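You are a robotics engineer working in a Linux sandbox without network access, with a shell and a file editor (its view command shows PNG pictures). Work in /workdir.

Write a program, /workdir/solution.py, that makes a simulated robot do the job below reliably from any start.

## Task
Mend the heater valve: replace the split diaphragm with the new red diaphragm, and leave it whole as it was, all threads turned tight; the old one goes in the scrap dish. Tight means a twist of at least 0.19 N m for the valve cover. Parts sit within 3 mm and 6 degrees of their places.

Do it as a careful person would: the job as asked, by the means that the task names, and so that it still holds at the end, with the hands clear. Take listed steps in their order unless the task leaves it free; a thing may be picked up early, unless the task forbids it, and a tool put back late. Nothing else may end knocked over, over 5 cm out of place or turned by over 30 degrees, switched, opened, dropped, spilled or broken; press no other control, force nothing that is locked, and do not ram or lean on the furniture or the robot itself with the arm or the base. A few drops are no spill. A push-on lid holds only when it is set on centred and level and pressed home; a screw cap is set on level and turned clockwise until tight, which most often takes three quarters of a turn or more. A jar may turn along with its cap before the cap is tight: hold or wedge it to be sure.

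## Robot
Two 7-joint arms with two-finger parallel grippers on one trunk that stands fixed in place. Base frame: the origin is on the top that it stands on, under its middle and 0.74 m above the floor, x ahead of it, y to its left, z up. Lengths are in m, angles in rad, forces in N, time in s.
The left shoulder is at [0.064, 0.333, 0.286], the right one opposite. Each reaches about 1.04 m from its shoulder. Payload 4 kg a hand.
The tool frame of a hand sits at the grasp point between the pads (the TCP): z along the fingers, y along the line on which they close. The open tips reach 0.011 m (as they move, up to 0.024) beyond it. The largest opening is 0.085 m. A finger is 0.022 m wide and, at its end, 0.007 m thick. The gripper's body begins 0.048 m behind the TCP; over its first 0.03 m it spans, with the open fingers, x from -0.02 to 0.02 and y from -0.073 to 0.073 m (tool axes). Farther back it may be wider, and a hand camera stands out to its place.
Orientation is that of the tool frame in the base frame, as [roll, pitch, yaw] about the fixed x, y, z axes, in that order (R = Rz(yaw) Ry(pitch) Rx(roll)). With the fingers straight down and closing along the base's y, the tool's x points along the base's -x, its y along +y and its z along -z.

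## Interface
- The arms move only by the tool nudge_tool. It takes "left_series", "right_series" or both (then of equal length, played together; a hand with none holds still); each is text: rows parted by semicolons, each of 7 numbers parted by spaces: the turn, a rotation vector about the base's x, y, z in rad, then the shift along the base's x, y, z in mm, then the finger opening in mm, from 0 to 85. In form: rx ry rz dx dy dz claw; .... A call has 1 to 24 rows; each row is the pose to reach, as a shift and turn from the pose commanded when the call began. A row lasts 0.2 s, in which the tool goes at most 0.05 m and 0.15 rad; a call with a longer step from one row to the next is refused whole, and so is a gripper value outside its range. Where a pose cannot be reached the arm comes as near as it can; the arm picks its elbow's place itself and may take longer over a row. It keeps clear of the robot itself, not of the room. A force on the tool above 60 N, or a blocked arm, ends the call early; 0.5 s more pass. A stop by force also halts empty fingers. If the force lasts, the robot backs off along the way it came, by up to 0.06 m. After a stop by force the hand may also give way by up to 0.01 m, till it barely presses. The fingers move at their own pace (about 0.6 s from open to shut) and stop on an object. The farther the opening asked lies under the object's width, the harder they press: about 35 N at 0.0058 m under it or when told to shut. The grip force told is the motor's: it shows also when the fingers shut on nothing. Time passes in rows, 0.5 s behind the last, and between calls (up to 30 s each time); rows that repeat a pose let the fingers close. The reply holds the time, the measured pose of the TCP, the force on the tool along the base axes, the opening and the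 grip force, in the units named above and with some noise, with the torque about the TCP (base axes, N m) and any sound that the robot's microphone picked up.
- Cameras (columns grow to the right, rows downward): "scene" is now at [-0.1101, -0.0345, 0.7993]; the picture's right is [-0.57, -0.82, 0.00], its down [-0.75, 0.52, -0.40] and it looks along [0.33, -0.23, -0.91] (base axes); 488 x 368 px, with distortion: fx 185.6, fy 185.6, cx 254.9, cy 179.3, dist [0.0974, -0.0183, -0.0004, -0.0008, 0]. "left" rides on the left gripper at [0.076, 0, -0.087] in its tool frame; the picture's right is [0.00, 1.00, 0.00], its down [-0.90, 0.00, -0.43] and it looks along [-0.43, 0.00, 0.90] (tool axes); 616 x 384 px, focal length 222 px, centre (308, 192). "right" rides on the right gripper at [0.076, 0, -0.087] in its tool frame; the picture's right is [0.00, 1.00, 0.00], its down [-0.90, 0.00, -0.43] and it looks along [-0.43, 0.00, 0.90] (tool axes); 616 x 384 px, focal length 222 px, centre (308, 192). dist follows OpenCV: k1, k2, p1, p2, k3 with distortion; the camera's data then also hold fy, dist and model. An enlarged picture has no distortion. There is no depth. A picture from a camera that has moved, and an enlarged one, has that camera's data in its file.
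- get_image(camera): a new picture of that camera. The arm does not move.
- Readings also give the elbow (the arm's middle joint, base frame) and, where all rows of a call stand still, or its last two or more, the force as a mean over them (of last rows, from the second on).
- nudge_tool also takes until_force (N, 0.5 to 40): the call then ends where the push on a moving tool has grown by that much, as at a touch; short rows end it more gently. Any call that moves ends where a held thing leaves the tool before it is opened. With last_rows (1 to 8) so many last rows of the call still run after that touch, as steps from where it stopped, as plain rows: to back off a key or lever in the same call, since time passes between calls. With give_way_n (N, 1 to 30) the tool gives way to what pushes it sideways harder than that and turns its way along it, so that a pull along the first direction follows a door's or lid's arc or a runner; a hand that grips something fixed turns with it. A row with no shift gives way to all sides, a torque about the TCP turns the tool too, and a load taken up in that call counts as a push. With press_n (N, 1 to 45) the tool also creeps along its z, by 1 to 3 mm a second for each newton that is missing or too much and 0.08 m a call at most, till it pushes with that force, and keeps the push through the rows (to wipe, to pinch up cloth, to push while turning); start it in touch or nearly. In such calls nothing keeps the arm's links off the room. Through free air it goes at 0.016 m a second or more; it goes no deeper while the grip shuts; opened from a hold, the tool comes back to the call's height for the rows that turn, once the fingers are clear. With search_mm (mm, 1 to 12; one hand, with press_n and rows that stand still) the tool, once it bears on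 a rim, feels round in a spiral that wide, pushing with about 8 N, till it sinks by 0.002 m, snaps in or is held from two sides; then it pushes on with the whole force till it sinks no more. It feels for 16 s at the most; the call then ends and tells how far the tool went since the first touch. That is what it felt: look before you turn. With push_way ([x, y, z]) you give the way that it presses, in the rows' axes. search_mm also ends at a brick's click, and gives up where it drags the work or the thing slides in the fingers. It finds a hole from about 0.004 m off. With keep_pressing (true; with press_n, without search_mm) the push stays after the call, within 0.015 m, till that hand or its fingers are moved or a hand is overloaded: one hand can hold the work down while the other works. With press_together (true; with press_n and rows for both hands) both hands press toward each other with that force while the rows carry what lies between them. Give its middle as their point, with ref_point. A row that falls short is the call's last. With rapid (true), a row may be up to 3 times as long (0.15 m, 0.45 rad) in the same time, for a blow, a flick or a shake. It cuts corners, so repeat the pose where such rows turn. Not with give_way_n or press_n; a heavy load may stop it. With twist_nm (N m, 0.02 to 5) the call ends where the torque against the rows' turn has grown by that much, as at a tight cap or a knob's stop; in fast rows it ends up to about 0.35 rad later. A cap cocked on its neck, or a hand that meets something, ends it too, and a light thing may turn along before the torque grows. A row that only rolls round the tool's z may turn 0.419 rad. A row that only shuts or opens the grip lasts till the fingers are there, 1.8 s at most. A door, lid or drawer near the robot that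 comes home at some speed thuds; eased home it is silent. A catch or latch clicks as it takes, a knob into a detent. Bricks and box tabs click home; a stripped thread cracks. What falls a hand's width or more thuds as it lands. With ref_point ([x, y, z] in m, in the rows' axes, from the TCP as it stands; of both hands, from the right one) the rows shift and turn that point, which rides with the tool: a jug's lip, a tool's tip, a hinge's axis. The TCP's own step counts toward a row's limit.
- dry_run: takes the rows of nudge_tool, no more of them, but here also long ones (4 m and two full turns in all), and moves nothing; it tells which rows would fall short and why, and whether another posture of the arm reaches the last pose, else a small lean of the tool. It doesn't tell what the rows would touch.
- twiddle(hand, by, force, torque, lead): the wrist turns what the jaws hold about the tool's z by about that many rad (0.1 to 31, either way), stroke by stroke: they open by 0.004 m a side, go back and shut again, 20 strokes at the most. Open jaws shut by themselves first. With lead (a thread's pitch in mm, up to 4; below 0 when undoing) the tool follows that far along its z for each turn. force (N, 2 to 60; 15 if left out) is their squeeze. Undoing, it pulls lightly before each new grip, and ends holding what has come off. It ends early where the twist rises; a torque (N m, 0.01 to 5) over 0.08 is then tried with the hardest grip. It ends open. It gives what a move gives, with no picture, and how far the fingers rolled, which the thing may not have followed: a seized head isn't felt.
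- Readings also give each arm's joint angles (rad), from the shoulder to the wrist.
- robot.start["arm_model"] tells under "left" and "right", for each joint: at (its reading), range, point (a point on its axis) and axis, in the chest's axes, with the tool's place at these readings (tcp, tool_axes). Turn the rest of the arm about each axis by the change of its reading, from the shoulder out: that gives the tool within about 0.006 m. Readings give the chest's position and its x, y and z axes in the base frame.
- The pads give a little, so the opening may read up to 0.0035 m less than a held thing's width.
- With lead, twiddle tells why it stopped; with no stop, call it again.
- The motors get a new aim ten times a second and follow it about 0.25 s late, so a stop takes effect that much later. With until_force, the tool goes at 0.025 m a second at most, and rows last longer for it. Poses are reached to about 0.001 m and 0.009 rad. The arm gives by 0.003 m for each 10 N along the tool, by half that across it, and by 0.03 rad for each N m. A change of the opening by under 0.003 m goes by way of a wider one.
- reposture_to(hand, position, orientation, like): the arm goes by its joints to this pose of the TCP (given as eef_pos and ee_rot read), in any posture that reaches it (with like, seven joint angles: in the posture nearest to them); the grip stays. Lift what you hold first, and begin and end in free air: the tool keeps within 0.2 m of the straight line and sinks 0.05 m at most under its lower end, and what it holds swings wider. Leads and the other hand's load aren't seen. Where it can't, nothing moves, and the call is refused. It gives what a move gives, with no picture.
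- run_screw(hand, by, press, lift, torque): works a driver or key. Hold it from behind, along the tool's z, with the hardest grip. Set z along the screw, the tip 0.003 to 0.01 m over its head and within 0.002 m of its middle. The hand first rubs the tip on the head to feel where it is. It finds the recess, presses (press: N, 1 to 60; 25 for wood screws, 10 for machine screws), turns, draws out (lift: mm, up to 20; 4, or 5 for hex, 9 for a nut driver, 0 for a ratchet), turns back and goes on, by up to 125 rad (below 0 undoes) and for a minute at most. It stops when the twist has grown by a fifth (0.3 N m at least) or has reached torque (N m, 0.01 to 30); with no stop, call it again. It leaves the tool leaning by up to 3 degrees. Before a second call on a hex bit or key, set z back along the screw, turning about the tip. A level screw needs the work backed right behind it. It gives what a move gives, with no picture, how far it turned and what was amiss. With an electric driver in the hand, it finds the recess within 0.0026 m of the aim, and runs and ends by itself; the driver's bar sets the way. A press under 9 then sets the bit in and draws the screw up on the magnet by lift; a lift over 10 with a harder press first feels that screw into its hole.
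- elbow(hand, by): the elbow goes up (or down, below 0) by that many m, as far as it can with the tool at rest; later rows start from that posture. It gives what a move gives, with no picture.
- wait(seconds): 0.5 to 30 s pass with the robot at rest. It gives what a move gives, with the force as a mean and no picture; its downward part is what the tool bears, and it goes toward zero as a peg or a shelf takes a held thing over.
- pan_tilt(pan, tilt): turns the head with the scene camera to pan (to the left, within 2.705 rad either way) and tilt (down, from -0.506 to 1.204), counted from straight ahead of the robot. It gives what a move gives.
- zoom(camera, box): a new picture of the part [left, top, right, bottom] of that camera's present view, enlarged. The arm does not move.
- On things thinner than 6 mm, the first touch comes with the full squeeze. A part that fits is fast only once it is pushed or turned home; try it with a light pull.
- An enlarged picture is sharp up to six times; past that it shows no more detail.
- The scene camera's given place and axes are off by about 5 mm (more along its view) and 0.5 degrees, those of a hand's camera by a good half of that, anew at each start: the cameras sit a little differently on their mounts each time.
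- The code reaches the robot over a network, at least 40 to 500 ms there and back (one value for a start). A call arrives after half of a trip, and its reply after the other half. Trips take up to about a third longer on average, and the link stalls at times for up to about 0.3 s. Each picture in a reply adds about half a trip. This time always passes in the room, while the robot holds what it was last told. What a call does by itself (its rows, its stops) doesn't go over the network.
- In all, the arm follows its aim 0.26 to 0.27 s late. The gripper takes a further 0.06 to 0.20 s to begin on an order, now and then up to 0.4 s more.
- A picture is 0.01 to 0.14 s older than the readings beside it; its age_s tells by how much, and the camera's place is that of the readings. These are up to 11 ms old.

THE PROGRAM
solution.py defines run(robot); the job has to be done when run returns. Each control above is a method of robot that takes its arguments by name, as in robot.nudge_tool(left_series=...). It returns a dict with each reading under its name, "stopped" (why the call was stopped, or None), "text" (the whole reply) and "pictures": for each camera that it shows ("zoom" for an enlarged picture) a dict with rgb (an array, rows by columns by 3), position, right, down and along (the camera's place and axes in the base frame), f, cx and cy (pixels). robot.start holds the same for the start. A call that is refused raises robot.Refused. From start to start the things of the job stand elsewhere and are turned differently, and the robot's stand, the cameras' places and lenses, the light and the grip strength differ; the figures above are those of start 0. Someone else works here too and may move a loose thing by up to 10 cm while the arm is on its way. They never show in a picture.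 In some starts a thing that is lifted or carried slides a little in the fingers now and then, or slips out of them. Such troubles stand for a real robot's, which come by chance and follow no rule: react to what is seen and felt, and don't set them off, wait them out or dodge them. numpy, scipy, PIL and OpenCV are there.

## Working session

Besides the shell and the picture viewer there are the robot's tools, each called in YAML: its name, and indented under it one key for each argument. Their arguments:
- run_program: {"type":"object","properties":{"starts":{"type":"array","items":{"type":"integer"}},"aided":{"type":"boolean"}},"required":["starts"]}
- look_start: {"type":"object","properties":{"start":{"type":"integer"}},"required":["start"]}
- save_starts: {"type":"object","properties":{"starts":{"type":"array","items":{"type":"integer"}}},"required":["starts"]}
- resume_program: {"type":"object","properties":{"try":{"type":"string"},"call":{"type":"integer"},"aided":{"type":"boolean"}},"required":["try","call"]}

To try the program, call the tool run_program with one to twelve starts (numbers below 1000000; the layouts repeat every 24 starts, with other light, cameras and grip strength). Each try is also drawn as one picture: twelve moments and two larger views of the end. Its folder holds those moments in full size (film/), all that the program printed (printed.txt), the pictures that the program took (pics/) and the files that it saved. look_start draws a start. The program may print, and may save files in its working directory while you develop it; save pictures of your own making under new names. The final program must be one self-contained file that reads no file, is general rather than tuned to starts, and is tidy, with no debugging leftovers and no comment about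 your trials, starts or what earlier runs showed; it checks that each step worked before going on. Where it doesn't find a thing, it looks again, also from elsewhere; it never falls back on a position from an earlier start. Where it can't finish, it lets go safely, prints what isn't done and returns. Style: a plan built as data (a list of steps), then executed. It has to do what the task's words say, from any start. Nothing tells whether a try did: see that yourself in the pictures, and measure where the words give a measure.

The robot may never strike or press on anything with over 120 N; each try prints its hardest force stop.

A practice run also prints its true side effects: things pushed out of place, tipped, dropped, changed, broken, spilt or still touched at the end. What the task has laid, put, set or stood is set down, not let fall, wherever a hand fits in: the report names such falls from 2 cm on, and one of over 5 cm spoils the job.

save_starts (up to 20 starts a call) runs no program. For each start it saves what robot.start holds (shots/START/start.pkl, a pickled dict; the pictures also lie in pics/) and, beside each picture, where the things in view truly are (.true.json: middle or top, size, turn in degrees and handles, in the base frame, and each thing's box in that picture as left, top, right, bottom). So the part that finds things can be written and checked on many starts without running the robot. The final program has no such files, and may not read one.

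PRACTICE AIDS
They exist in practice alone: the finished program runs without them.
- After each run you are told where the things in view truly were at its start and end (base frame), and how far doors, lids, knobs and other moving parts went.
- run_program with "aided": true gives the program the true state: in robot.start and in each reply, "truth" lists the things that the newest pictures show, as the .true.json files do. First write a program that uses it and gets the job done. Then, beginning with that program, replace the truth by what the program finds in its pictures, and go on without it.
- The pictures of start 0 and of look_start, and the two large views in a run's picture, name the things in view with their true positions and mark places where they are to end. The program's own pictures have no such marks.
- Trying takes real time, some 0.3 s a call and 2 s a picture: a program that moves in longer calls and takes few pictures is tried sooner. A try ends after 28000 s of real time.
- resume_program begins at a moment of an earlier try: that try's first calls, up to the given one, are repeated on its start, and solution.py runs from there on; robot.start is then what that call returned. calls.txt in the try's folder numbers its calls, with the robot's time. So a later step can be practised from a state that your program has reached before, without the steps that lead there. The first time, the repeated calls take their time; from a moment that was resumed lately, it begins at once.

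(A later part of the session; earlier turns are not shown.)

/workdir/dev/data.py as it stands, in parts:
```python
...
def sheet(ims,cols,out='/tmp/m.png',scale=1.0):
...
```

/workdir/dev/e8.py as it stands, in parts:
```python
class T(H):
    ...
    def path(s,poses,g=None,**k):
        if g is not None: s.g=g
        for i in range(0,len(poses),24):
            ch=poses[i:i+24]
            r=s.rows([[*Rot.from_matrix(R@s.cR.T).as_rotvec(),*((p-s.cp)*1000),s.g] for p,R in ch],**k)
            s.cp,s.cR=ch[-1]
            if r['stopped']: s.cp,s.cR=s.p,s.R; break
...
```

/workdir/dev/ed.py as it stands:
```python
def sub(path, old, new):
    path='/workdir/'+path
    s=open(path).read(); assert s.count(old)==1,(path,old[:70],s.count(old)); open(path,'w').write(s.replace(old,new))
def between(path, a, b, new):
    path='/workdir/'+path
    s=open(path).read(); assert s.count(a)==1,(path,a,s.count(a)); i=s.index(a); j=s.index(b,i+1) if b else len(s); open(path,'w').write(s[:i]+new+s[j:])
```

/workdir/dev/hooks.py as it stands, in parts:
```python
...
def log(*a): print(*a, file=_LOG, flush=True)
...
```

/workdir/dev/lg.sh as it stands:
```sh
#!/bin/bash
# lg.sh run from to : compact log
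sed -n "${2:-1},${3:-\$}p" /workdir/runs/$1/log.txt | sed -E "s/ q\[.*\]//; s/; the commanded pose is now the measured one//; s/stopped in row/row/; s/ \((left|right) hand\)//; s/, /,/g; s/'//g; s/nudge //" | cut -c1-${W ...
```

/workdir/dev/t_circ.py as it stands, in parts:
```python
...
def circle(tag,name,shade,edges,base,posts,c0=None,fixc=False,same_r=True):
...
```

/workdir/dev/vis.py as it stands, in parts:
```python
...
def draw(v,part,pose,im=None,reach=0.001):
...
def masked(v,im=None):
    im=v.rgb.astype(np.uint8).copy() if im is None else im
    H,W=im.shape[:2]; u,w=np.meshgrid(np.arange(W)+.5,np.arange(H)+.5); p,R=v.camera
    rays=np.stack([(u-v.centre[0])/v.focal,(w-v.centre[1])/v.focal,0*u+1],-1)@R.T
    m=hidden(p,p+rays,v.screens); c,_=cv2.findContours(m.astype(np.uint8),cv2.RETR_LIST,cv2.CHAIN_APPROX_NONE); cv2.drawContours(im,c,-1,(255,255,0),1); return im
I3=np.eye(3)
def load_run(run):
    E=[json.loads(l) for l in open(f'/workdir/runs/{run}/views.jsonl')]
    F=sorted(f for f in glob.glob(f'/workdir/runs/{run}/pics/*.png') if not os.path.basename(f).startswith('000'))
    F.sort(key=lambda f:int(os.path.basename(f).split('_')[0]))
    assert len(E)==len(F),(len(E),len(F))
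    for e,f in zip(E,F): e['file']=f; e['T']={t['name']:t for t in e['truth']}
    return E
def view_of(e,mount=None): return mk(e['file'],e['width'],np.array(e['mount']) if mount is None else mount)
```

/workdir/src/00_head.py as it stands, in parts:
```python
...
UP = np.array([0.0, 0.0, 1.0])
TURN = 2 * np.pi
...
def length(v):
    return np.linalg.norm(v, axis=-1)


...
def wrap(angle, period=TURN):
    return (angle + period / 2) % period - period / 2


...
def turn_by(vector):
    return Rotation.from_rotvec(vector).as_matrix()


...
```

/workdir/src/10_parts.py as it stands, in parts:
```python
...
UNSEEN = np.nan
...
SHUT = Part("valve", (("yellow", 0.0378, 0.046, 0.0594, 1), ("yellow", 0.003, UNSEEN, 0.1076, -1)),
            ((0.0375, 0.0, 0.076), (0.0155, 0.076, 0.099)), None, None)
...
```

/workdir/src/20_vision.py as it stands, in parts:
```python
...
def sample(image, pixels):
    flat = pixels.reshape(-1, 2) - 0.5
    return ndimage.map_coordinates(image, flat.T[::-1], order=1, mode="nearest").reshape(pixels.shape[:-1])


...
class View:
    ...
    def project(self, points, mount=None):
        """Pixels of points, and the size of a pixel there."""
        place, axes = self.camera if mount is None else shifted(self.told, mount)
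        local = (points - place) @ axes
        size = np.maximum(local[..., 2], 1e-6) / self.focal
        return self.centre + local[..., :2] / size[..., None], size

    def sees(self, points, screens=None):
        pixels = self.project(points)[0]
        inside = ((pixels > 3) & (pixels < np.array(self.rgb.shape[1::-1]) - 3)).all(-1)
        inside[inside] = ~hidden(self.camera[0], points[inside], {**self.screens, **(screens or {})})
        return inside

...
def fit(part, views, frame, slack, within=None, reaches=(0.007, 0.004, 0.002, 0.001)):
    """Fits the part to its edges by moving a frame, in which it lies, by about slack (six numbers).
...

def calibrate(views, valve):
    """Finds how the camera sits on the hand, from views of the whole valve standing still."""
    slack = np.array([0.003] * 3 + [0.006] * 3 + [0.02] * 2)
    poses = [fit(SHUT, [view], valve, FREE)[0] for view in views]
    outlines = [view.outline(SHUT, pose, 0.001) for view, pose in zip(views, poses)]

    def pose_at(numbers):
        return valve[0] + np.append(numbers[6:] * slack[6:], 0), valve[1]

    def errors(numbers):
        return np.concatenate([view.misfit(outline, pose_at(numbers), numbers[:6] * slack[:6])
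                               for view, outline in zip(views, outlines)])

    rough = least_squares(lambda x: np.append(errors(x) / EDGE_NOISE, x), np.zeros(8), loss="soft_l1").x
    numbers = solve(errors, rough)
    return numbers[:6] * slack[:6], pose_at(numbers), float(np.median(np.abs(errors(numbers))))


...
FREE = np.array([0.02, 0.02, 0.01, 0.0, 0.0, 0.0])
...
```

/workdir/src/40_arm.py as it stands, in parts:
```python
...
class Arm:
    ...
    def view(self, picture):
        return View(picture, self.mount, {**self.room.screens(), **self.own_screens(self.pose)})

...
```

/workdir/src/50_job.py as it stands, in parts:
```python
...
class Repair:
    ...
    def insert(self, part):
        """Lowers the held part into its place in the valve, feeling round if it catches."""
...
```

```bash
cd /workdir; for s in 48 49 50 51 52 53 54 55 56 58 59; do echo "$s $(tail -1 runs/018_start$s/log.txt) twist: $(grep '  twist' runs/018_start$s/log.txt | awk '{printf "%s ",$2}')"; done; grep -n '^!!' runs/018_start57/log.txt | head -4; n=$(grep -n '^!!' runs/018_start57/log.txt | head -1 | cut -d: -f1); W=190 dev/lg.sh 018_start57 $((n-5)) $((n+42))
```

```text
48 cpu 44.125441333 calls 265 twist: 0.19 0.208 0.281 0.263 0.28 0.283 
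49 cpu 36.861465398 calls 241 twist: 0.16 0.211 0.201 0.23 0.26 0.241 0.296 0.274 
50 cpu 36.000220787 calls 216 twist: 0.159 0.14 0.2 0.239 0.279 0.3 
51 cpu 37.920309533 calls 233 twist: 0.153 0.204 0.223 0.22 0.211 0.305 0.29 
52 cpu 41.787847701 calls 238 twist: 0.191 0.175 0.256 0.294 0.269 
53 cpu 37.124817433 calls 248 twist: 0.212 0.172 0.192 0.232 0.232 0.202 0.142 0.151 0.072 0.081 -0.029 0.0 -0.058 -0.069 0.281 0.28 
54 cpu 36.589630524 calls 230 twist: 0.149 0.159 0.19 0.17 0.259 0.27 0.191 0.22 0.148 0.137 0.049 0.028 0.02 -0.063 0.261 0.28 0.278 0.31 
55 cpu 34.464527377 calls 221 twist: 0.16 0.208 0.128 0.238 0.259 0.258 0.277 0.318 
56 cpu 40.745957842 calls 231 twist: 0.184 0.178 0.197 0.208 0.226 0.257 0.279 0.238 0.336 
58 cpu 38.70840402 calls 223 twist: 0.191 0.191 0.24 0.281 0.27 0.31 
59 cpu 38.170196091 calls 228 twist: 0.131 0.188 0.228 0.232 0.202 0.239 0.31 0.306 
81:!! Trouble('the valve cover slipped out of the fingers') ['unscrew_cover', 'take_up', 'lift_clear', 'move', 'play']
110:!! Trouble('the valve cover slipped out of the fingers') ['put_aside', 'take', 'take_up', 'lift_clear', 'move', 'play']
132:!! Trouble('the valve cover does not come away') ['put_aside', 'take', 'take_up']
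149:!! Trouble('the valve cover does not come away') ['put_aside', 'take', 'take_up']
  57 r x24  t142.6 p[325.3,-252.2,107.5] y84 l0.2 F[-1.8,-4.6,-1.5] M[0.01,-0.13,-0.05]  w0.0303 g32.3 
  58 r x3  t143.9 p[325.6,-251.5,107.6] y105 l0.3 F[-1.0,-3.6,-1.3] M[-0.1,0.05,-0.02]  w0.0303 g31.6 
  59 r x13 {until_force: 5} t147.1 p[327.2,-251.1,113.5] y105 l0.2 F[-0.6,0.7,-2.3] M[0.0,-0.05,0.01]  w0.0303 g31.9 
  60 r x7 {until_force: 9} t149.1 p[326.3,-251.5,126.0] y105 l0.2 F[0.3,0.5,-1.8] M[0.0,-0.03,-0.01]  w0.0303 g31.7 
  61 r x6  t150.9 p[325.6,-251.5,180.8] y105 l0.2 F[0.3,1.2,0.2] M[-0.01,-0.04,0.05] foot[325.7,-251.6,123.0] w0.0001 g25.7 STOP row 6: the held thing left the tool
!! Trouble(the valve cover slipped out of the fingers) [unscrew_cover,take_up,lift_clear,move,play]
  62 r x2  t152.7 p[325.7,-251.5,180.9] y105 l0.2 F[0.2,0.7,-0.3] M[0.0,-0.01,0.03]  w0.0537 g0.0 
  63 r x1  t153.4 p[325.7,-251.5,180.9] y105 l0.2 F[0.6,-0.7,0.3] M[-0.04,0.02,0.03]  w0.0537 g0.1 
== unscrew the cover
== put the cover aside
  64 r x3  t154.7 p[324.6,-250.0,156.7] y105 l9.6 F[-0.3,0.3,0.4] M[0.03,0.02,0.0]  w0.0537 g0.0 
  65 zoom right
    fit valve cover  q0.56 at[328.8,-251.7,51.8] tilt26.5 err[0.8,-4.7,-1.2] T7 
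    spot valve cover -> [326.0,-246.0,45.0] 0.1s
    fit valve cover  q0.74 at[326.7,-249.1,53.2] tilt7.8 err[-1.3,-2.1,0.2] T7 
  66 r x15  t159.0 p[326.4,-249.2,209.9] y15 l0.1 F[0.2,-0.3,0.6] M[0.02,0.0,0.03]  w0.0537 g0.2 
  67 zoom right
    fit valve cover  q0.73 at[326.7,-249.0,53.0] tilt7.8 err[-1.3,-2.0,0.0] T7 
    fit valve cover  q0.74 at[326.7,-249.0,53.0] tilt7.8 err[-1.3,-2.0,0.0] T7 
  68 r x4  t160.9 p[329.1,-241.9,156.8] y15 l5.4 F[-0.6,0.9,0.0] M[0.02,-0.01,0.02]  w0.0537 g0.1 
  69 zoom right
    fit valve cover  q0.78 at[327.2,-248.9,53.2] tilt7.6 err[-0.8,-1.9,0.2] T7 
  70 r x15  t164.8 p[326.7,-248.4,210.3] y-75 l0.2 F[-0.2,-0.3,-0.2] M[0.0,0.02,0.01]  w0.0537 g0.1 
  71 zoom right
    fit valve cover  q0.55 at[326.9,-249.1,52.5] tilt7.1 err[-1.1,-2.1,-0.5] T7 
    fit valve cover  q0.56 at[326.9,-249.1,52.5] tilt7.2 err[-1.1,-2.1,-0.5] T7 
  72 r x4  t166.9 p[328.6,-242.0,156.0] y-68 l-4.4 F[0.1,0.9,0.2] M[-0.02,0.01,-0.01]  w0.0537 g0.0 
  73 r x10 {until_force: 8} t169.5 p[329.7,-243.3,109.1] y-68 l-4.3 F[-0.7,-0.4,0.4] M[0.02,0.0,-0.01]  w0.0537 g0.0 
  74 zoom right
    fit valve cover  q0.58 at[327.4,-250.4,52.6] tilt7.2 err[-0.6,-3.4,-0.4] T7 
  75 r x1  t170.7 p[330.3,-243.9,109.5] y-68 l-4.3 F[0.1,-0.2,0.0] M[-0.03,0.02,0.04]  w0.0537 g0.1 
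  76 r x2  t172.6 p[329.9,-244.1,109.5] y-68 l-4.3 F[-1.1,-0.3,-1.1] M[-0.07,0.01,0.0]  w0.0317 g31.7 
  77 r x6 {until_force: 9} t174.4 p[331.7,-243.9,122.2] y-68 l-4.3 F[0.1,-0.6,-1.9] M[-0.02,-0.01,-0.01]  w0.0317 g31.9 
  78 r x6  t176.3 p[330.2,-244.4,185.3] y-68 l-4.3 F[-1.0,0.2,0.2] M[-0.04,0.02,-0.03] foot[326.3,-250.7,127.9] w0.0002 g25.9 STOP row 6: the held thing left the tool
!! Trouble(the valve cover slipped out of the fingers) [put_aside,take,take_up,lift_clear,move,play]
  79 r x2  t177.9 p[330.4,-244.4,185.7] y-68 l-4.3 F[0.5,0.2,0.5] M[0.0,0.01,0.01]  w0.0529 g0.1 
  80 r x1  t178.6 p[330.4,-244.4,185.7] y-68 l-4.3 F[0.0,-0.1,-0.3] M[0.02,-0.01,0.01]  w0.0529 g0.2 
== put the cover aside
  81 r x6  t180.6 p[302.8,-193.6,107.1] y-68 l-9.8 F[-0.7,-0.3,-1.3] M[0.0,0.0,0.0]  w0.0529 g0.0 
  82 zoom right
    fit valve cover  q0.01 at[327.3,-251.3,-0.0] tilt0.4 err[2.3,0.7,-50.0] T0 
    spot valve cover -> [326.0,-254.0,45.0] 0.2s
    fit valve cover  q0.68 at[325.9,-250.3,50.1] tilt2.8 err[0.9,1.7,0.1] T0 
  83 r x5  t182.7 p[326.4,-252.2,156.2] y-75 l2.8 F[0.1,0.1,-0.8] M[0.01,0.02,0.0]  w0.0529 g0.0 
  84 zoom right
    fit valve cover  q0.64 at[326.5,-250.7,49.4] tilt3.9 err[1.5,1.3,-0.6] T0 
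    spot valve cover -> [326.0,-246.0,45.0] 0.2s
    fit valve cover  q0.66 at[326.6,-251.1,50.1] tilt0.4 err[1.6,0.9,0.1] T0 
```

```bash
cd /workdir && W=250 dev/lg.sh 018_start57 124 150 | grep -v fit; echo; for s in 53 54; do n=$(grep -n '^!!' runs/018_start$s/log.txt | head -1 | cut -d: -f1); W=150 dev/lg.sh 018_start$s $((n-32)) $((n)) | grep -v twist' '; done
```

```text
  85 r x1  t184.2 p[326.6,-250.3,155.9] y-75 l0.5 F[0.6,-0.1,-0.4] M[0.01,-0.02,0.0]  w0.0529 g0.1 
  86 r x10 {until_force: 8} t186.8 p[327.5,-251.3,108.6] y-75 l0.5 F[0.4,0.3,-0.3] M[0.01,0.02,0.01]  w0.0529 g0.0 
  87 zoom right
  88 r x1  t187.8 p[326.4,-251.6,108.6] y-75 l0.5 F[0.7,-0.4,0.3] M[0.03,-0.01,0.03]  w0.0529 g0.1 
  89 r x2  t189.1 p[325.2,-251.5,108.8] y-75 l0.5 F[-3.3,-1.1,0.2] M[0.02,-0.02,0.04]  w0.0312 g32.2 
  90 r x6 {until_force: 9} t190.5 p[326.8,-251.2,109.0] y-75 l0.5 F[0.3,-0.3,0.8] M[0.02,-0.01,-0.04]  w0.0302 g32.1 STOP row 4: the force on the tool changed by as much as was asked; the commanded pose now lies on the rows line,as far along as t
  91 r x1  t191.2 p[326.8,-251.2,109.0] y-75 l0.5 F[0.0,0.4,2.5] M[0.0,-0.07,0.02]  w0.0302 g31.7 
!! Trouble(the valve cover does not come away) [put_aside,take,take_up]
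  92 r x2  t192.4 p[327.0,-251.1,107.8] y-75 l0.5 F[-0.1,0.9,0.5] M[-0.04,-0.04,0.01]  w0.0533 g0.0 
  93 r x7  t194.4 p[326.5,-251.5,170.1] y-75 l0.5 F[-0.7,0.4,0.6] M[-0.05,0.0,0.0]  w0.0533 g0.0 
== put the cover aside
  94 r x1  t195.3 p[326.2,-252.1,155.3] y-75 l0.5 F[-0.7,-0.7,0.0] M[0.01,0.02,-0.01]  w0.0533 g0.1 
  95 zoom right
    spot valve cover -> [330.0,-246.0,45.0] 0.1s
  96 r x1  t196.7 p[328.0,-250.1,155.8] y-75 l0.5 F[0.7,0.5,-0.6] M[0.02,-0.04,0.01]  w0.0533 g0.0 
  97 r x10 {until_force: 8} t199.3 p[328.3,-251.2,107.2] y-75 l0.5 F[0.0,-0.8,-0.2] M[0.03,-0.01,0.01]  w0.0533 g0.0 
  98 zoom right
  99 r x1  t200.3 p[328.3,-251.2,107.5] y-75 l0.5 F[-0.5,-0.6,0.4] M[0.02,-0.04,0.02]  w0.0533 g0.1 
  100 r x2  t201.7 p[327.3,-251.1,107.4] y-75 l0.5 F[-2.4,-0.7,0.5] M[0.02,-0.02,0.0]  w0.0305 g31.7 
  101 r x6 {until_force: 9} t202.9 p[327.2,-251.2,107.4] y-75 l0.6 F[-4.2,-1.4,0.3] M[0.01,-0.08,-0.01]  w0.0305 g31.3 STOP row 3: the force on the tool changed by as much as was asked; the commanded pose now lies on the rows line,as far along as t
  102 r x1  t203.6 p[327.2,-251.2,107.4] y-75 l0.6 F[-3.8,0.7,0.3] M[-0.04,0.13,0.08]  w0.0305 g31.8 
!! Trouble(the valve cover does not come away) [put_aside,take,take_up]
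  103 r x2  t205.2 p[327.2,-251.2,107.4] y-75 l0.6 F[0.4,0.3,0.7] M[0.02,-0.04,-0.02]  w0.0531 g0.1 

  213 l x3  t468.7 p[296.3,167.4,104.5] y52 l-0.0 F[-0.7,0.8,0.1] M[0.01,-0.01,0.0]  w0.0532 g0.0 
  214 l x2  t470.1 p[297.2,166.7,104.5] y52 l-0.1 F[1.7,-2.9,0.7] M[-0.17,-0.18,-0.02]  w0.0327 g39.3 
  215 l x24 {twist_nm: 0.12} t475.6 p[297.1,168.2,104.0] y-29 l0.2 F[-1.5,-1.5,3.0] M[-0.01,-0.04,0.01]  w0.0327 g38.3 
  216 l x24 {twist_nm: 0.12} t481.2 p[298.3,168.7,103.4] y-111 l0.3 F[0.4,0.9,0.5] M[-0.01,0.01,-0.17]  w0.0327 g38.9 STOP row 24: the torque grew by 
  217 l x4  t482.7 p[298.3,168.7,103.4] y-112 l0.2 F[-1.6,-0.2,5.3] M[0.0,0.01,0.21]  w0.0327 g39.1 
  218 l x4  t484.1 p[298.4,168.7,103.4] y-113 l0.2 F[-1.6,-0.7,6.7] M[0.05,0.05,0.17]  w0.0327 g39.6 
  219 l x4  t485.6 p[298.4,168.7,103.4] y-115 l0.2 F[-1.3,-0.2,5.8] M[0.02,0.0,0.19]  w0.0327 g38.4 
  220 l x4  t487.1 p[298.4,168.7,103.3] y-116 l0.2 F[-1.1,1.0,7.8] M[0.02,0.02,0.23]  w0.0327 g38.8 
  221 l x4  t488.5 p[298.3,168.4,103.2] y-118 l0.3 F[-0.9,2.1,8.3] M[0.06,0.04,0.23]  w0.0327 g38.8 
  222 l x4  t490.0 p[298.4,168.5,103.1] y-119 l0.2 F[-1.5,0.5,4.6] M[0.0,0.02,0.2]  w0.0327 g38.1 
  223 l x4  t491.4 p[298.4,168.5,102.9] y-120 l0.2 F[-1.1,1.1,8.5] M[-0.02,0.01,0.14]  w0.0327 g38.3 
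  224 l x4  t492.9 p[298.6,168.3,102.9] y-122 l0.1 F[-1.1,0.0,5.7] M[0.02,0.05,0.15]  w0.0327 g37.7 
  225 l x4  t494.4 p[298.6,168.2,102.8] y-123 l0.1 F[-1.7,0.3,5.8] M[-0.03,0.01,0.07]  w0.032 g37.0 
  226 l x4  t495.8 p[298.6,168.2,102.7] y-125 l0.1 F[-0.5,0.5,3.1] M[-0.02,0.01,0.08]  w0.032 g36.9 
  227 l x4  t497.3 p[298.4,167.9,102.7] y-126 l0.1 F[-0.8,0.8,4.0] M[-0.02,-0.02,-0.03]  w0.032 g36.2 
  228 l x4  t498.7 p[298.4,167.9,102.6] y-128 l0.1 F[-0.3,-0.2,3.5] M[0.0,0.02,0.0]  w0.032 g35.6 
  229 l x4  t500.2 p[298.6,168.1,102.5] y-129 l0.0 F[-3.0,-0.8,5.4] M[-0.05,-0.02,-0.06]  w0.032 g34.8 
  230 l x4  t501.7 p[298.6,168.1,102.4] y-131 l-0.0 F[-0.4,0.9,5.1] M[0.0,0.02,-0.07]  w0.0317 g34.1 
!! Trouble(the cover does not get tight) [screw_on_cover,tighten]
  194 l x2  t453.0 p[268.3,284.3,105.3] y-82 l9.6 F[-1.1,-0.1,0.0] M[-0.01,0.0,-0.01]  w0.0533 g0.0 
  195 l x20  t457.7 p[268.5,286.2,105.5] y53 l9.5 F[-0.1,0.3,-0.3] M[0.01,-0.02,-0.01]  w0.0533 g0.0 
  196 l x2  t459.7 p[268.7,286.1,105.5] y53 l9.5 F[-0.6,-0.2,-0.3] M[0.06,-0.01,0.0]  w0.0328 g34.7 
  197 l x24 {twist_nm: 0.12} t464.9 p[269.2,285.0,105.1] y-18 l9.6 F[0.0,-0.1,0.1] M[-0.01,-0.04,-0.12]  w0.0328 g34.8 STOP row 22: the torque grew by
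  198 l x4  t466.5 p[269.2,285.0,105.1] y-19 l9.6 F[0.1,-0.6,6.1] M[0.03,0.02,0.15]  w0.0328 g34.4 
  199 l x4  t468.0 p[269.2,285.0,105.1] y-21 l9.6 F[-2.0,0.2,8.9] M[0.0,0.01,0.16]  w0.0328 g34.9 
  200 l x4  t469.5 p[269.2,284.9,105.1] y-22 l9.6 F[-0.8,0.2,6.7] M[0.02,0.0,0.19]  w0.0328 g34.2 
  201 l x4  t471.0 p[269.2,284.9,105.1] y-23 l9.6 F[-0.9,0.3,9.3] M[0.01,0.01,0.17]  w0.0328 g34.8 
  202 l x4  t472.5 p[269.3,284.9,105.0] y-25 l9.6 F[-0.8,-0.4,9.9] M[-0.04,0.01,0.26]  w0.0328 g34.0 
  203 l x4  t474.0 p[269.3,284.9,105.0] y-26 l9.7 F[0.1,-0.2,5.6] M[0.03,0.01,0.27]  w0.0328 g34.1 
  204 l x4  t475.5 p[269.3,284.8,104.8] y-27 l9.7 F[0.2,0.4,6.0] M[-0.01,0.02,0.19]  w0.0328 g34.3 
  205 l x4  t477.0 p[269.4,284.8,104.7] y-29 l9.7 F[-1.1,0.6,5.5] M[0.0,-0.01,0.22]  w0.0328 g34.3 
  206 l x4  t478.5 p[269.2,284.7,104.6] y-30 l9.6 F[0.6,-2.1,4.8] M[0.0,-0.03,0.15]  w0.0328 g34.3 
  207 l x4  t480.0 p[269.1,284.8,104.5] y-32 l9.5 F[-0.1,-2.0,6.7] M[0.0,0.01,0.14]  w0.0328 g33.7 
  208 l x4  t481.5 p[269.1,284.7,104.3] y-34 l9.5 F[-1.0,-0.5,5.2] M[0.01,-0.01,0.05]  w0.0325 g33.3 
  209 l x4  t483.1 p[269.0,284.8,104.2] y-35 l9.4 F[-0.4,-1.7,5.3] M[-0.02,0.01,0.03]  w0.0325 g33.2 
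  210 l x4  t484.6 p[269.0,284.7,104.1] y-36 l9.9 F[0.2,-0.4,3.5] M[0.0,0.05,0.02]  w0.0325 g32.2 
  211 l x4  t486.1 p[269.0,284.7,104.1] y-38 l9.6 F[-0.4,-2.6,3.5] M[0.0,0.06,-0.06]  w0.0319 g32.1 
!! Trouble(the cover does not get tight) [screw_on_cover,tighten]
```

```bash
cd /workdir && cat > dev/tr.sh <<'E'
#!/bin/bash
# tr.sh run pattern before after : log around troubles
for n in $(grep -n "^!!.*$2" /workdir/runs/$1/log.txt | cut -d: -f1 | head -${5:-3}); do echo "--- $1"; /workdir/dev/lg.sh $1 $((n-$3)) $((n+$4)); done
E
chmod +x dev/tr.sh; for s in 49 51 52 56 59; do W=150 dev/tr.sh 018_start$s 'sit right' 8 0 | grep -vE 'x2 |x5 |x4  ' ; done
```

```text
--- 018_start49
    fit red diaphragm hand q1.00 at[357.3,-271.6,69.2] tilt0.2 err[1.3,0.4,0.2] T1 inhand[5.5,1.5,32.8] a9.9
  120 r x3 {until_force: 4} t242.9 p[354.0,-271.3,92.7] y53 l9.8 F[-0.5,-0.2,-0.3] M[-0.03,-0.01,0.0] foot[355.0,-272.3,59.4] w0.0138 g31.8 
  121 r x14 {until_force: 3} t245.9 p[354.3,-271.7,83.9] y53 l9.8 F[0.4,-1.3,0.4] M[-0.01,0.01,-0.01] foot[355.3,-272.7,50.6] w0.0138 g32.7 STOP row 1
    lower 0.046 -> 0.0506046534390397 0.0s
  124 zoom right
    fit red diaphragm  q0.91 at[357.3,-270.3,55.5] tilt3.3 err[3.3,2.7,5.5] T0 
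!! Trouble(the red diaphragm does not sit right) [fit_in]
--- 018_start51
  125 r x4 {until_force: 4} t274.0 p[460.2,-17.5,91.0] y120 l0.0 F[-0.3,0.2,-0.3] M[0.01,-0.01,0.0] foot[459.3,-16.8,59.8] w0.0142 g22.7 
  126 r x14 {until_force: 3} t276.5 p[460.2,-17.3,83.7] y120 l-0.1 F[-0.4,1.1,0.0] M[0.0,-0.02,0.01] foot[459.3,-16.6,52.5] w0.0142 g22.8 STOP row 9: 
    lower 0.046 -> 0.05248428514843191 0.0s
  127 r x4 {press_n: 6,search_mm: 3,push_way: [0,0,-1]} t286.4 p[459.2,-17.5,80.9] y120 l-0.5 F[0.1,0.8,1.0] M[0.0,0.02,-0.01] foot[458.5,-16.4,49.7] 
  130 zoom right
    fit red diaphragm  q0.87 at[457.6,-14.4,55.5] tilt3.5 err[-0.4,1.6,5.5] T0 
!! Trouble(the red diaphragm does not sit right) [fit_in]
--- 018_start52
    fit red diaphragm hand q1.00 at[182.5,261.1,69.9] tilt0.5 err[0.5,1.1,-0.1] T1 inhand[6.1,-0.9,32.7] a19.8
  121 l x3 {until_force: 4} t268.0 p[190.6,258.9,92.9] y-0 l19.8 F[-0.3,-0.4,-0.4] M[-0.03,-0.01,0.01] foot[185.3,259.6,60.1] w0.0139 g36.0 
  122 l x15 {until_force: 3} t271.3 p[190.7,259.2,82.3] y-0 l19.8 F[0.1,-0.5,0.7] M[-0.03,0.01,0.01] foot[185.4,259.9,49.5] w0.0139 g35.7 STOP row 14:
    lower 0.046 -> 0.049471627677032365 0.0s
  125 zoom left
    fit red diaphragm  q0.85 at[187.4,259.9,53.7] tilt2.3 err[2.4,0.9,3.7] T0 
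!! Trouble(the red diaphragm does not sit right) [fit_in]
--- 018_start52
  162 l x4 {until_force: 4} t336.5 p[189.4,262.1,173.9] y37 l28.5 F[-0.6,-0.3,-1.6] M[-0.02,0.0,0.01] foot[184.7,259.4,112.3] w0.0305 g36.1 
  163 l x24 {until_force: 3} t341.7 p[190.3,261.5,134.3] y37 l28.5 F[0.0,0.3,-1.6] M[0.01,-0.02,-0.01] foot[185.6,258.8,72.7] w0.0305 g36.1 STOP row 2
    lower 0.046 -> 0.07265720537861825 0.0s
  164 l x4 {press_n: 6,search_mm: 3,push_way: [0,0,-1]} t357.9 p[200.2,259.9,111.7] y36 l29.2 F[0.1,0.5,-1.5] M[-0.01,0.01,0.0] foot[195.1,256.3,50.1]
  167 zoom left
    fit valve cover  q0.73 at[195.4,257.0,50.1] tilt0.5 err[0.4,1.0,0.1] T0 
!! Trouble(the valve cover does not sit right) [fit_in]
--- 018_start56
  128 l x1  t321.4 p[281.6,287.1,92.1] y60 l30.0 F[0.4,-0.1,-0.2] M[0.0,0.02,0.0] foot[278.4,282.4,59.1] w0.0142 g21.5 
  129 l x14 {until_force: 3} t323.9 p[281.8,286.8,87.1] y60 l30.0 F[-0.4,0.3,0.8] M[0.01,0.03,0.0] foot[278.6,282.1,54.1] w0.0142 g21.8 STOP row 8: th
    lower 0.046 -> 0.05408201775967244 0.0s
  130 l x4 {press_n: 6,search_mm: 3,push_way: [0,0,-1]} t335.5 p[280.3,289.7,82.5] y60 l30.5 F[-0.2,0.2,0.5] M[0.06,0.01,0.02] foot[276.9,284.8,49.5] 
  133 zoom left
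    fit red diaphragm  q0.81 at[277.8,285.7,52.3] tilt2.7 err[0.8,1.7,2.3] T0 
!! Trouble(the red diaphragm does not sit right) [fit_in]
--- 018_start59
  120 l x1  t278.1 p[233.4,304.9,94.6] y30 l20.0 F[0.4,0.1,-0.1] M[-0.01,-0.03,-0.01] foot[230.6,303.9,60.9] w0.0139 g43.3 
  121 l x15 {until_force: 3} t280.6 p[234.4,304.4,87.3] y30 l20.0 F[0.2,-0.4,0.4] M[-0.01,-0.01,-0.03] foot[231.6,303.4,53.6] w0.0139 g43.7 STOP row 9
    lower 0.046 -> 0.05364792657294873 0.0s
  122 l x4 {press_n: 6,search_mm: 3,push_way: [0,0,-1]} t286.1 p[234.5,305.2,83.1] y30 l20.8 F[-0.2,0.6,0.4] M[-0.01,0.04,0.01] foot[231.2,304.0,49.5]
  125 zoom left
    fit red diaphragm  q0.86 at[233.2,305.4,54.7] tilt2.8 err[3.2,2.4,4.7] T0 
!! Trouble(the red diaphragm does not sit right) [fit_in]
```

```bash
cd /workdir && for s in 49 51; do for n in $(grep -n "^!!.*get there" runs/018_start$s/log.txt | cut -d: -f1); do sed -n "$((n-3)),$((n+2))p" runs/018_start$s/log.txt | grep -vE 'fit|zoom' | sed -E "s/, /,/g; s/F\[.*g[0-9.]+ //" | cut -c1-200; echo; done; done
```

```text
  1 nudge l x3  t1.6 p[537.0,-84.1,351.8] y-180 l0.1 q[0.7,1.0,0.1,0.1,-0.1,2.1,2.4] 
  2 nudge r x2  t2.5 p[445.6,-628.1,381.3] y180 l-0.0 q[-0.4,0.4,0.4,1.1,-0.2,1.6,-2.4] 
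  3 nudge l x13  t6.0 p[365.2,161.3,351.6] y-115 l0.2 q[0.8,0.1,0.3,1.6,-0.0,1.4,1.5] 
!! Trouble('the arm did not get there (None)') ['look_over_table','travel']
== look over the table
  4 nudge l x1  t6.8 p[365.3,161.0,380.5] y-115 l0.3 q[0.8,0.1,0.3,1.5,-0.0,1.5,1.5] 

== set the cover on
  164 nudge r x14  t324.1 p[577.3,-434.6,101.3] y30 l0.3 q[-0.3,0.7,-0.2,1.5,0.1,0.9,0.6] 
  165 nudge r x2  t325.3 p[577.1,-434.1,101.3] y30 l0.3 q[-0.3,0.7,-0.2,1.5,0.1,0.9,0.6] 
  166 nudge r x7  t327.3 p[576.3,-434.2,170.2] y30 l0.3 q[-0.3,0.6,-0.2,1.4,0.1,1.1,0.6] 

== screw the cover tight
  189 nudge r x1  t379.8 p[349.0,-274.2,153.2] y97 l-0.0 q[-0.4,0.3,-0.7,2.2,0.2,0.8,1.2] 
!! Trouble('the arm did not get there (None)') ['screw_on_cover','grip_cover','approach','travel']
  190 nudge r x2  t380.8 p[349.1,-274.2,153.4] y97 l0.1 q[-0.4,0.3,-0.7,2.2,0.2,0.8,1.2] 
  191 nudge r x2  t381.8 p[349.6,-274.0,170.1] y97 l0.0 q[-0.4,0.2,-0.7,2.2,0.2,0.8,1.3] 

== set the cover on
  159 nudge r x15  t352.1 p[352.8,-280.6,109.5] y8 l0.6 q[-0.4,0.4,-0.7,2.2,0.4,0.6,-0.5] 
  160 nudge r x2  t353.6 p[352.7,-280.5,109.7] y8 l0.5 q[-0.4,0.4,-0.7,2.2,0.4,0.6,-0.5] 
  161 nudge r x7  t355.6 p[352.8,-279.8,170.6] y8 l0.4 q[-0.5,0.3,-0.8,2.1,0.2,0.8,-0.3] 
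```

```bash
cd /workdir && W=170 dev/tr.sh 018_start48 'not between' 7 7 | grep -vE 'x2 '; W=170 dev/tr.sh 018_start56 'met some' 9 0;  W=170 dev/tr.sh 018_start48 'slipped' 3 0; grep -h 'spot scrap' runs/018_start{49,51,55,56}/log.txt; cd dev; cat > t_d.py <<'E'
from vis import *
ims=[]
for s in (49,51,55,56):
    E=load_run(f'018_start{s}'); es=[e for e in E if e['held']=='split diaphragm' and 'zoom' not in e['file']]
    e=es[-1]; e2=[x for x in E if x['n']>e['n'] and 'zoom' not in x['file']][0]
    for e in (e,e2):
        v=view_of(e); im=masked(v); T=e['T']['scrap dish']; c=np.array(T['centre']); R=turn_by(UP*np.radians(T['yaw']))
        for p in v.project(c+np.array([[a,b,0.01] for a in(-.055,0,.055) for b in(-.055,0,.055)])@R.T)[0]: cv2.circle(im,tuple(p.astype(int)),2,(255,0,0),-1)
        im[...,2]=np.maximum(im[...,2],(v.shades['grey']*160).astype(np.uint8))
        ims.append(im)
sheet(ims,2,scale=0.9)
E
python t_d.py
```

```text
--- 018_start48
  147 r x3  t306.1 p[105.7,-556.1,79.4] y-120 l19.7 F[-0.8,0.2,0.1] M[-0.01,-0.01,0.03]  w0.0363 g0.0 
  148 zoom right
    fit red diaphragm  q1.00 at[108.9,-552.2,7.9] tilt0.6 err[5.9,-6.2,-0.1] T0 
  149 r x1  t307.2 p[105.6,-556.5,80.3] y-120 l20.5 F[-0.3,-0.9,0.5] M[0.01,0.0,0.02]  w0.0363 g0.1 
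  150 r x9 {until_force: 8} t309.6 p[106.0,-555.9,40.2] y-120 l20.5 F[-0.4,-0.1,0.4] M[0.03,-0.01,0.0]  w0.0363 g0.1 
  151 zoom right
    fit red diaphragm  q0.00 at[108.9,-552.2,7.9] tilt0.6 err[43.9,-47.2,-0.1] T0 
!! Trouble(the red diaphragm is not between the fingers) [fit_in,take,close_on]
  153 r x13  t314.2 p[107.6,-555.1,169.6] y-120 l20.5 F[0.4,0.8,0.1] M[-0.01,0.02,-0.01]  w0.0534 g0.1 
== fit the red diaphragm
  154 r x4  t315.8 p[105.5,-555.1,81.5] y-120 l20.7 F[-0.2,0.4,0.6] M[0.0,-0.01,0.03]  w0.0534 g0.0 
  155 zoom right
    fit red diaphragm  q0.00 at[108.9,-552.2,7.9] tilt0.6 err[43.9,-47.2,-0.1] T0 
    spot red diaphragm -> None 0.2s
--- 018_start56
  97 l x24  t261.3 p[156.5,35.7,348.5] y14 l-0.0 F[-0.7,0.6,0.2] M[0.03,-0.05,-0.04] foot[160.1,36.6,316.5] w0.0136 g21.6 
  98 get_image left
    spot scrap dish -> [126.0,86.0,0.0] 0.5s
  99 l x23  t268.3 p[127.5,85.7,72.3] y-15 l9.8 F[0.4,0.4,-0.1] M[0.03,-0.02,-0.01] foot[125.8,86.1,40.1] w0.0136 g21.4 
  100 zoom left
    fit split diaphragm hand q0.98 at[124.6,87.0,39.9] tilt0.8 err[0.6,1.0,-0.1] T1 inhand[2.5,-0.6,32.5] a9.0
  101 l x7 {until_force: 4} t271.4 p[128.4,84.8,44.5] y-15 l9.1 F[0.3,1.0,0.1] M[-0.02,0.0,-0.01] foot[125.9,86.1,12.0] w0.013 g21.8 
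  102 l x15 {until_force: 3} t273.2 p[128.7,84.4,42.7] y-15 l9.1 F[0.4,-0.3,0.1] M[0.03,0.02,0.0] foot[126.2,85.7,10.2] w0.013 g22.0 STOP row 4: the force on the tool cha
    lower -0.002 -> 0.010224597064438214 0.0s
!! Trouble(the split diaphragm met something before the place where it was to stand) [scrap,set_down]
--- 018_start48
  98 get_image right
    spot scrap dish -> [126.0,-90.0,0.0] 0.5s
  99 r x24  t227.2 p[151.9,-41.7,76.5] y-6 l11.9 F[-0.3,0.2,-0.2] M[-0.03,-0.01,0.03] foot[152.8,-41.7,43.3] w0.0 g27.8 STOP row 24: the held thing left the tool
!! Trouble(the split diaphragm slipped out of the fingers) [scrap,set_down,carry_to,travel,play]
--- 018_start48
  116 zoom right
    fit split diaphragm hand q0.86 at[138.1,-88.5,38.2] tilt1.2 err[1.1,-0.5,0.2] T2 inhand[2.8,1.5,33.0] a8.7
  117 r x7 {until_force: 4} t249.7 p[139.2,-83.9,45.9] y22 l8.8 F[0.5,0.2,0.3] M[-0.01,0.02,0.0] foot[137.7,-86.1,12.9] w0.0 g27.7 STOP row 7: the held thing left the too
!! Trouble(the split diaphragm slipped out of the fingers) [scrap,set_down,move,play]
    spot scrap dish -> [414.0, -454.0, 0.0] 4.6s
    spot scrap dish -> [426.0, -438.0, 0.0] 0.5s
    spot scrap dish -> [414.0, -458.0, 0.0] 0.5s
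    spot scrap dish -> [438.0, 166.0, 0.0] 4.4s
    spot scrap dish -> [418.0, 170.0, 0.0] 0.5s
    spot scrap dish -> [438.0, 166.0, 0.0] 0.5s
    spot scrap dish -> [406.0, -470.0, 0.0] 4.5s
    spot scrap dish -> [418.0, -454.0, 0.0] 0.5s
    spot scrap dish -> [406.0, -474.0, 0.0] 0.5s
    spot scrap dish -> [118.0, 86.0, 0.0] 4.5s
    spot scrap dish -> None 0.5s
    spot scrap dish -> [126.0, 86.0, 0.0] 0.5s
    spot scrap dish -> [122.0, 86.0, 0.0] 0.5s
    spot scrap dish -> [122.0, 90.0, 0.0] 0.4s
```

View /tmp/m.png

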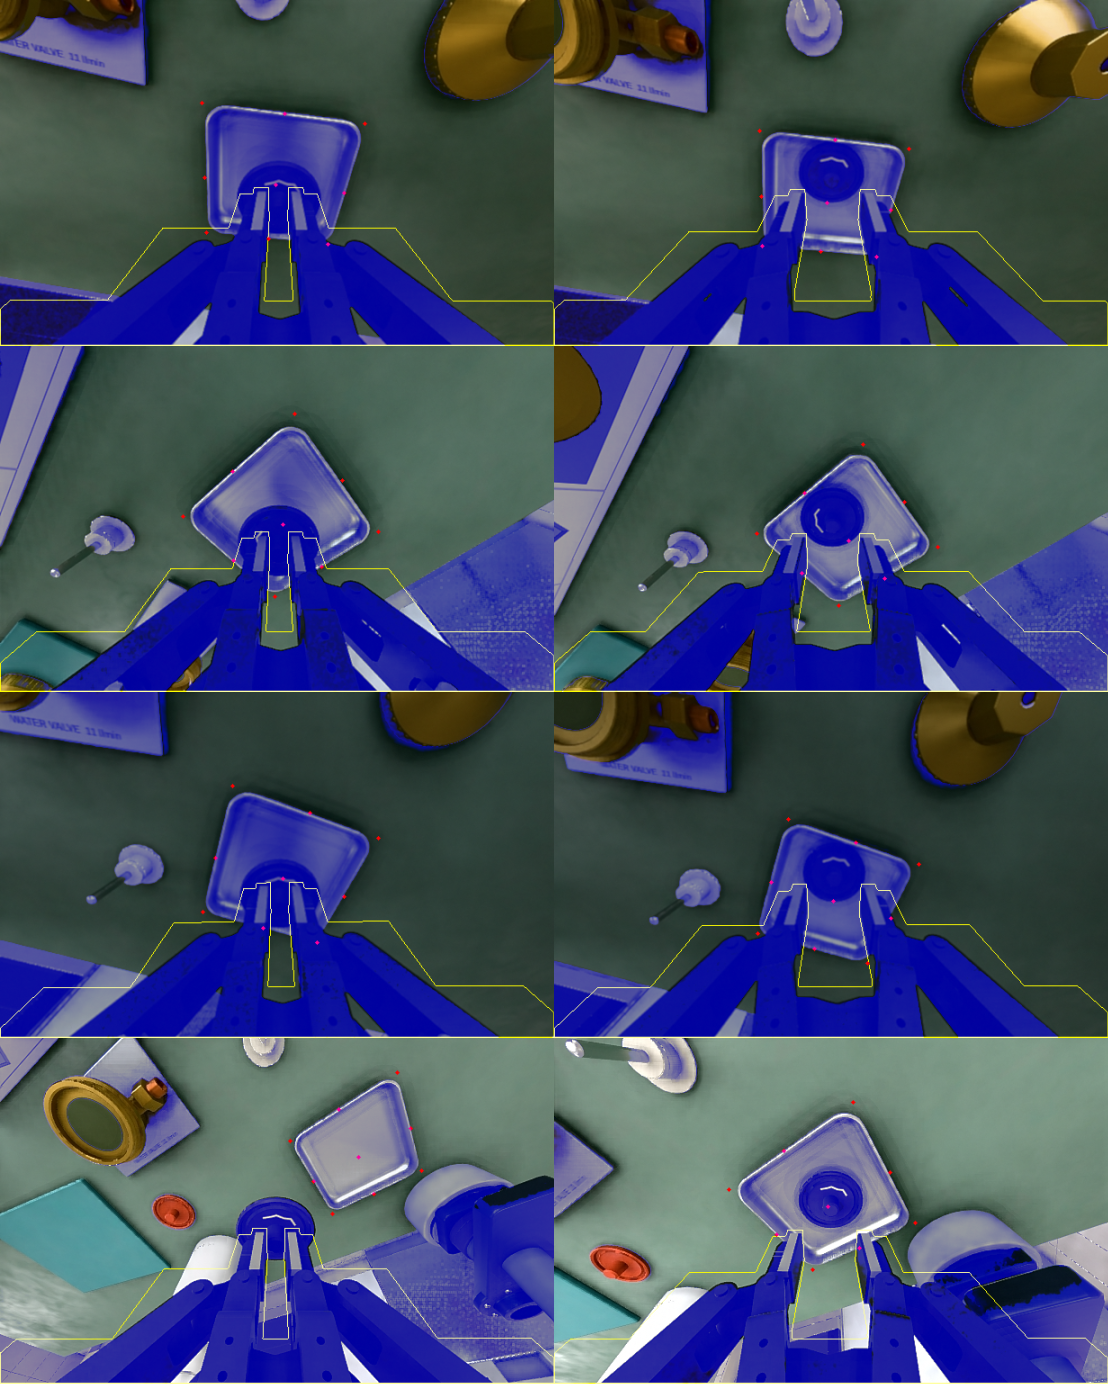

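```bash
cd /workdir && cat > /tmp/e.py <<'E'
import sys; sys.path.insert(0,'/workdir/dev')
from ed import *
sub('src/20_vision.py','''def calibrate(views, valve):''','''def flats_of(view, top):
    """The yaw of a flat of the cover's eight-sided boss, from the directions of the edges round its top."""
    ticks = np.arange(-0.02, 0.02, 0.00025)
    offsets = np.stack(np.meshgrid(ticks, ticks, [0.0], indexing="ij"), -1)[:, :, 0]
    light = sample(view.shades["light"], view.project(top + offsets)[0])
    across, along = (ndimage.gaussian_filter(light, 1.5, order) for order in ((1, 0), (0, 1)))
    slope = across + 1j * along
    outward = np.cos(np.angle(slope) - np.arctan2(offsets[..., 1], offsets[..., 0])) ** 2 > 0.8
    chosen = outward & (np.abs(length(offsets) - 0.016) < 0.0022) & view.sees(top + offsets)
    return float(np.angle((np.abs(slope) * np.exp(8j * np.angle(slope)))[chosen].sum()) / 8)


def calibrate(views, valve):''')
E
python /tmp/e.py; cd dev; cat > t_fl.py <<'E'
from vis import *
for s in range(48,60):
    E=load_run(f'018_start{s}'); out=[]
    for e in E:
        T=e['T'].get('valve cover')
        if 'zoom' not in e['file'] or not T or 'valve cover' not in e['fitted'] or e['n']<23: continue
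        v=view_of(e); p,q=fit(SHUT,[v],(np.array(T['centre'])-0.072*UP,I3),FREE)
        y=flats_of(v,p[0]+0.099*UP); out.append(f"{np.degrees(wrap(y-np.radians(T['yaw']+22.5),TURN/8)):.0f}/q{q:.2f}")
    print(s,*out)
E
python t_fl.py
```

```text
48 0/q0.84 0/q0.78 0/q0.56 -1/q0.65 0/q0.60 0/q0.78
49 0/q0.84 -0/q0.90 0/q0.92 -0/q0.90 1/q0.86 0/q0.74 0/q0.71 -0/q0.82
50 -0/q0.84 -0/q0.90 -1/q0.91 -1/q0.76 0/q0.61 -1/q0.90
51 1/q0.86 -0/q0.87 0/q0.88 -0/q0.91 1/q0.78 1/q0.64 0/q0.88
52 0/q0.91 1/q0.62 1/q0.41 1/q0.60 1/q0.48 1/q0.71
53 0/q0.85 0/q0.82 -1/q0.80 -0/q0.68 -0/q0.67 -1/q0.77 -0/q0.77 0/q0.80
54 0/q0.89 -0/q0.89 0/q0.81 0/q0.77 0/q0.64 0/q0.93 1/q0.87 -0/q0.93
55 0/q0.90 -0/q0.90 -1/q0.88 -1/q0.74 -1/q0.69 -1/q0.87
56 -0/q0.75 0/q0.91 0/q0.82 -0/q0.74 -1/q0.59 0/q0.86
57 -1/q0.89 0/q0.83 0/q0.78
58 1/q0.85 0/q0.87 1/q0.74 0/q0.71 0/q0.62 1/q0.85
59 -1/q0.83 -1/q0.83 -0/q0.69 -0/q0.64 -0/q0.58 0/q0.70
```

```bash
cd /workdir/dev; cat > t_fl.py <<'E'
from vis import *
ims=[]
for s in (48,52,56,59):
    E=load_run(f'018_start{s}'); out=[]
    for e in E:
        T=e['T'].get('valve cover')
        if 'zoom' not in e['file'] or not T or 'valve cover' not in e['fitted'] or e['n']<23: continue
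        v=view_of(e); p,q=fit(SHUT,[v],(np.array(T['centre'])-0.072*UP,I3),FREE)
        if q<0.63: ims.append(draw(v,SHUT,p)); print(s,e['n'],q,(p[0]-T['centre']+0.072*UP)*1e3,T['centre'][2])
sheet(ims[:9],3,scale=0.75)
E
python t_fl.py
```

```text
48 29 0.5647058823529412 [ 1.0208 -0.5428 -0.6576] 0.072
48 221 0.5977011494252874 [ 1.7602 -0.6658 -0.4146] 0.077
52 26 0.6179775280898876 [0.2983 0.4277 0.1362] 0.072
52 29 0.4090909090909091 [ 0.3134  1.3051 -0.446 ] 0.072
52 192 0.5952380952380952 [ 0.2095  0.6913 -0.1949] 0.077
52 195 0.4823529411764706 [-0.1509  0.2876 -0.4195] 0.077
56 184 0.5866666666666667 [ 1.057   0.6425 -0.2082] 0.077
59 182 0.5764705882352941 [ 0.3365  0.5386 -0.221 ] 0.077
```

View /tmp/m.png

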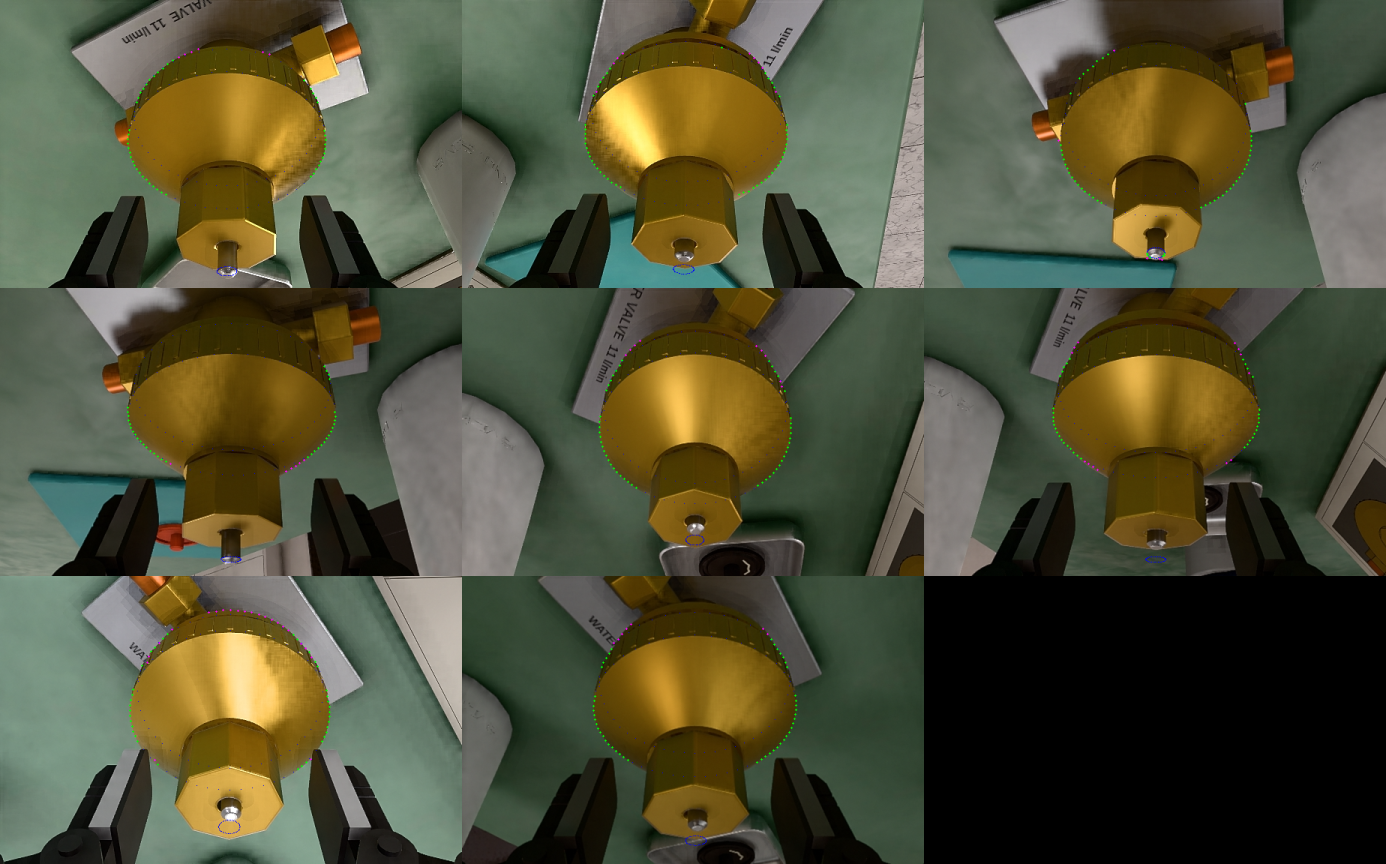

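```bash
cd /workdir/dev; cat > t_fl.py <<'E'
from vis import *
FAR=SHUT._replace(edges=(("yellow",0.0378,UNSEEN,0.0594,1),))
R={0:[],1:[]}
for s in range(48,60):
    E=load_run(f'018_start{s}'); out=[]
    for e in E:
        T=e['T'].get('valve cover')
        if 'zoom' not in e['file'] or not T or 'valve cover' not in e['fitted'] or not np.any(e['mount']): continue
        v=view_of(e); c=np.array(T['centre'])-0.072*UP
        for k,P in enumerate((SHUT,FAR)):
            p,q=fit(P,[v],(c*[1,1,0]+[0.003,-0.002,0.002],I3),FREE); R[k].append([*((p[0]-c)*1e3),q])
for k in R:
    a=np.array(R[k]); print(len(a),a.mean(0),a.std(0),a.min(0),a.max(0))
E
python t_fl.py
```

```text
61 [ 0.2605 -0.165  -0.1148  0.7559] [0.6652 1.3996 0.553  0.1327] [-0.9233 -9.6362 -1.5174  0.1818] [1.7599 1.2966 3.1695 0.9294]
61 [ 0.2929 -0.0379 -0.0391  0.9041] [0.6559 0.7567 0.4141 0.1099] [-0.8361 -2.4109 -1.0335  0.55  ] [1.742  1.5218 1.6567 1.    ]
```

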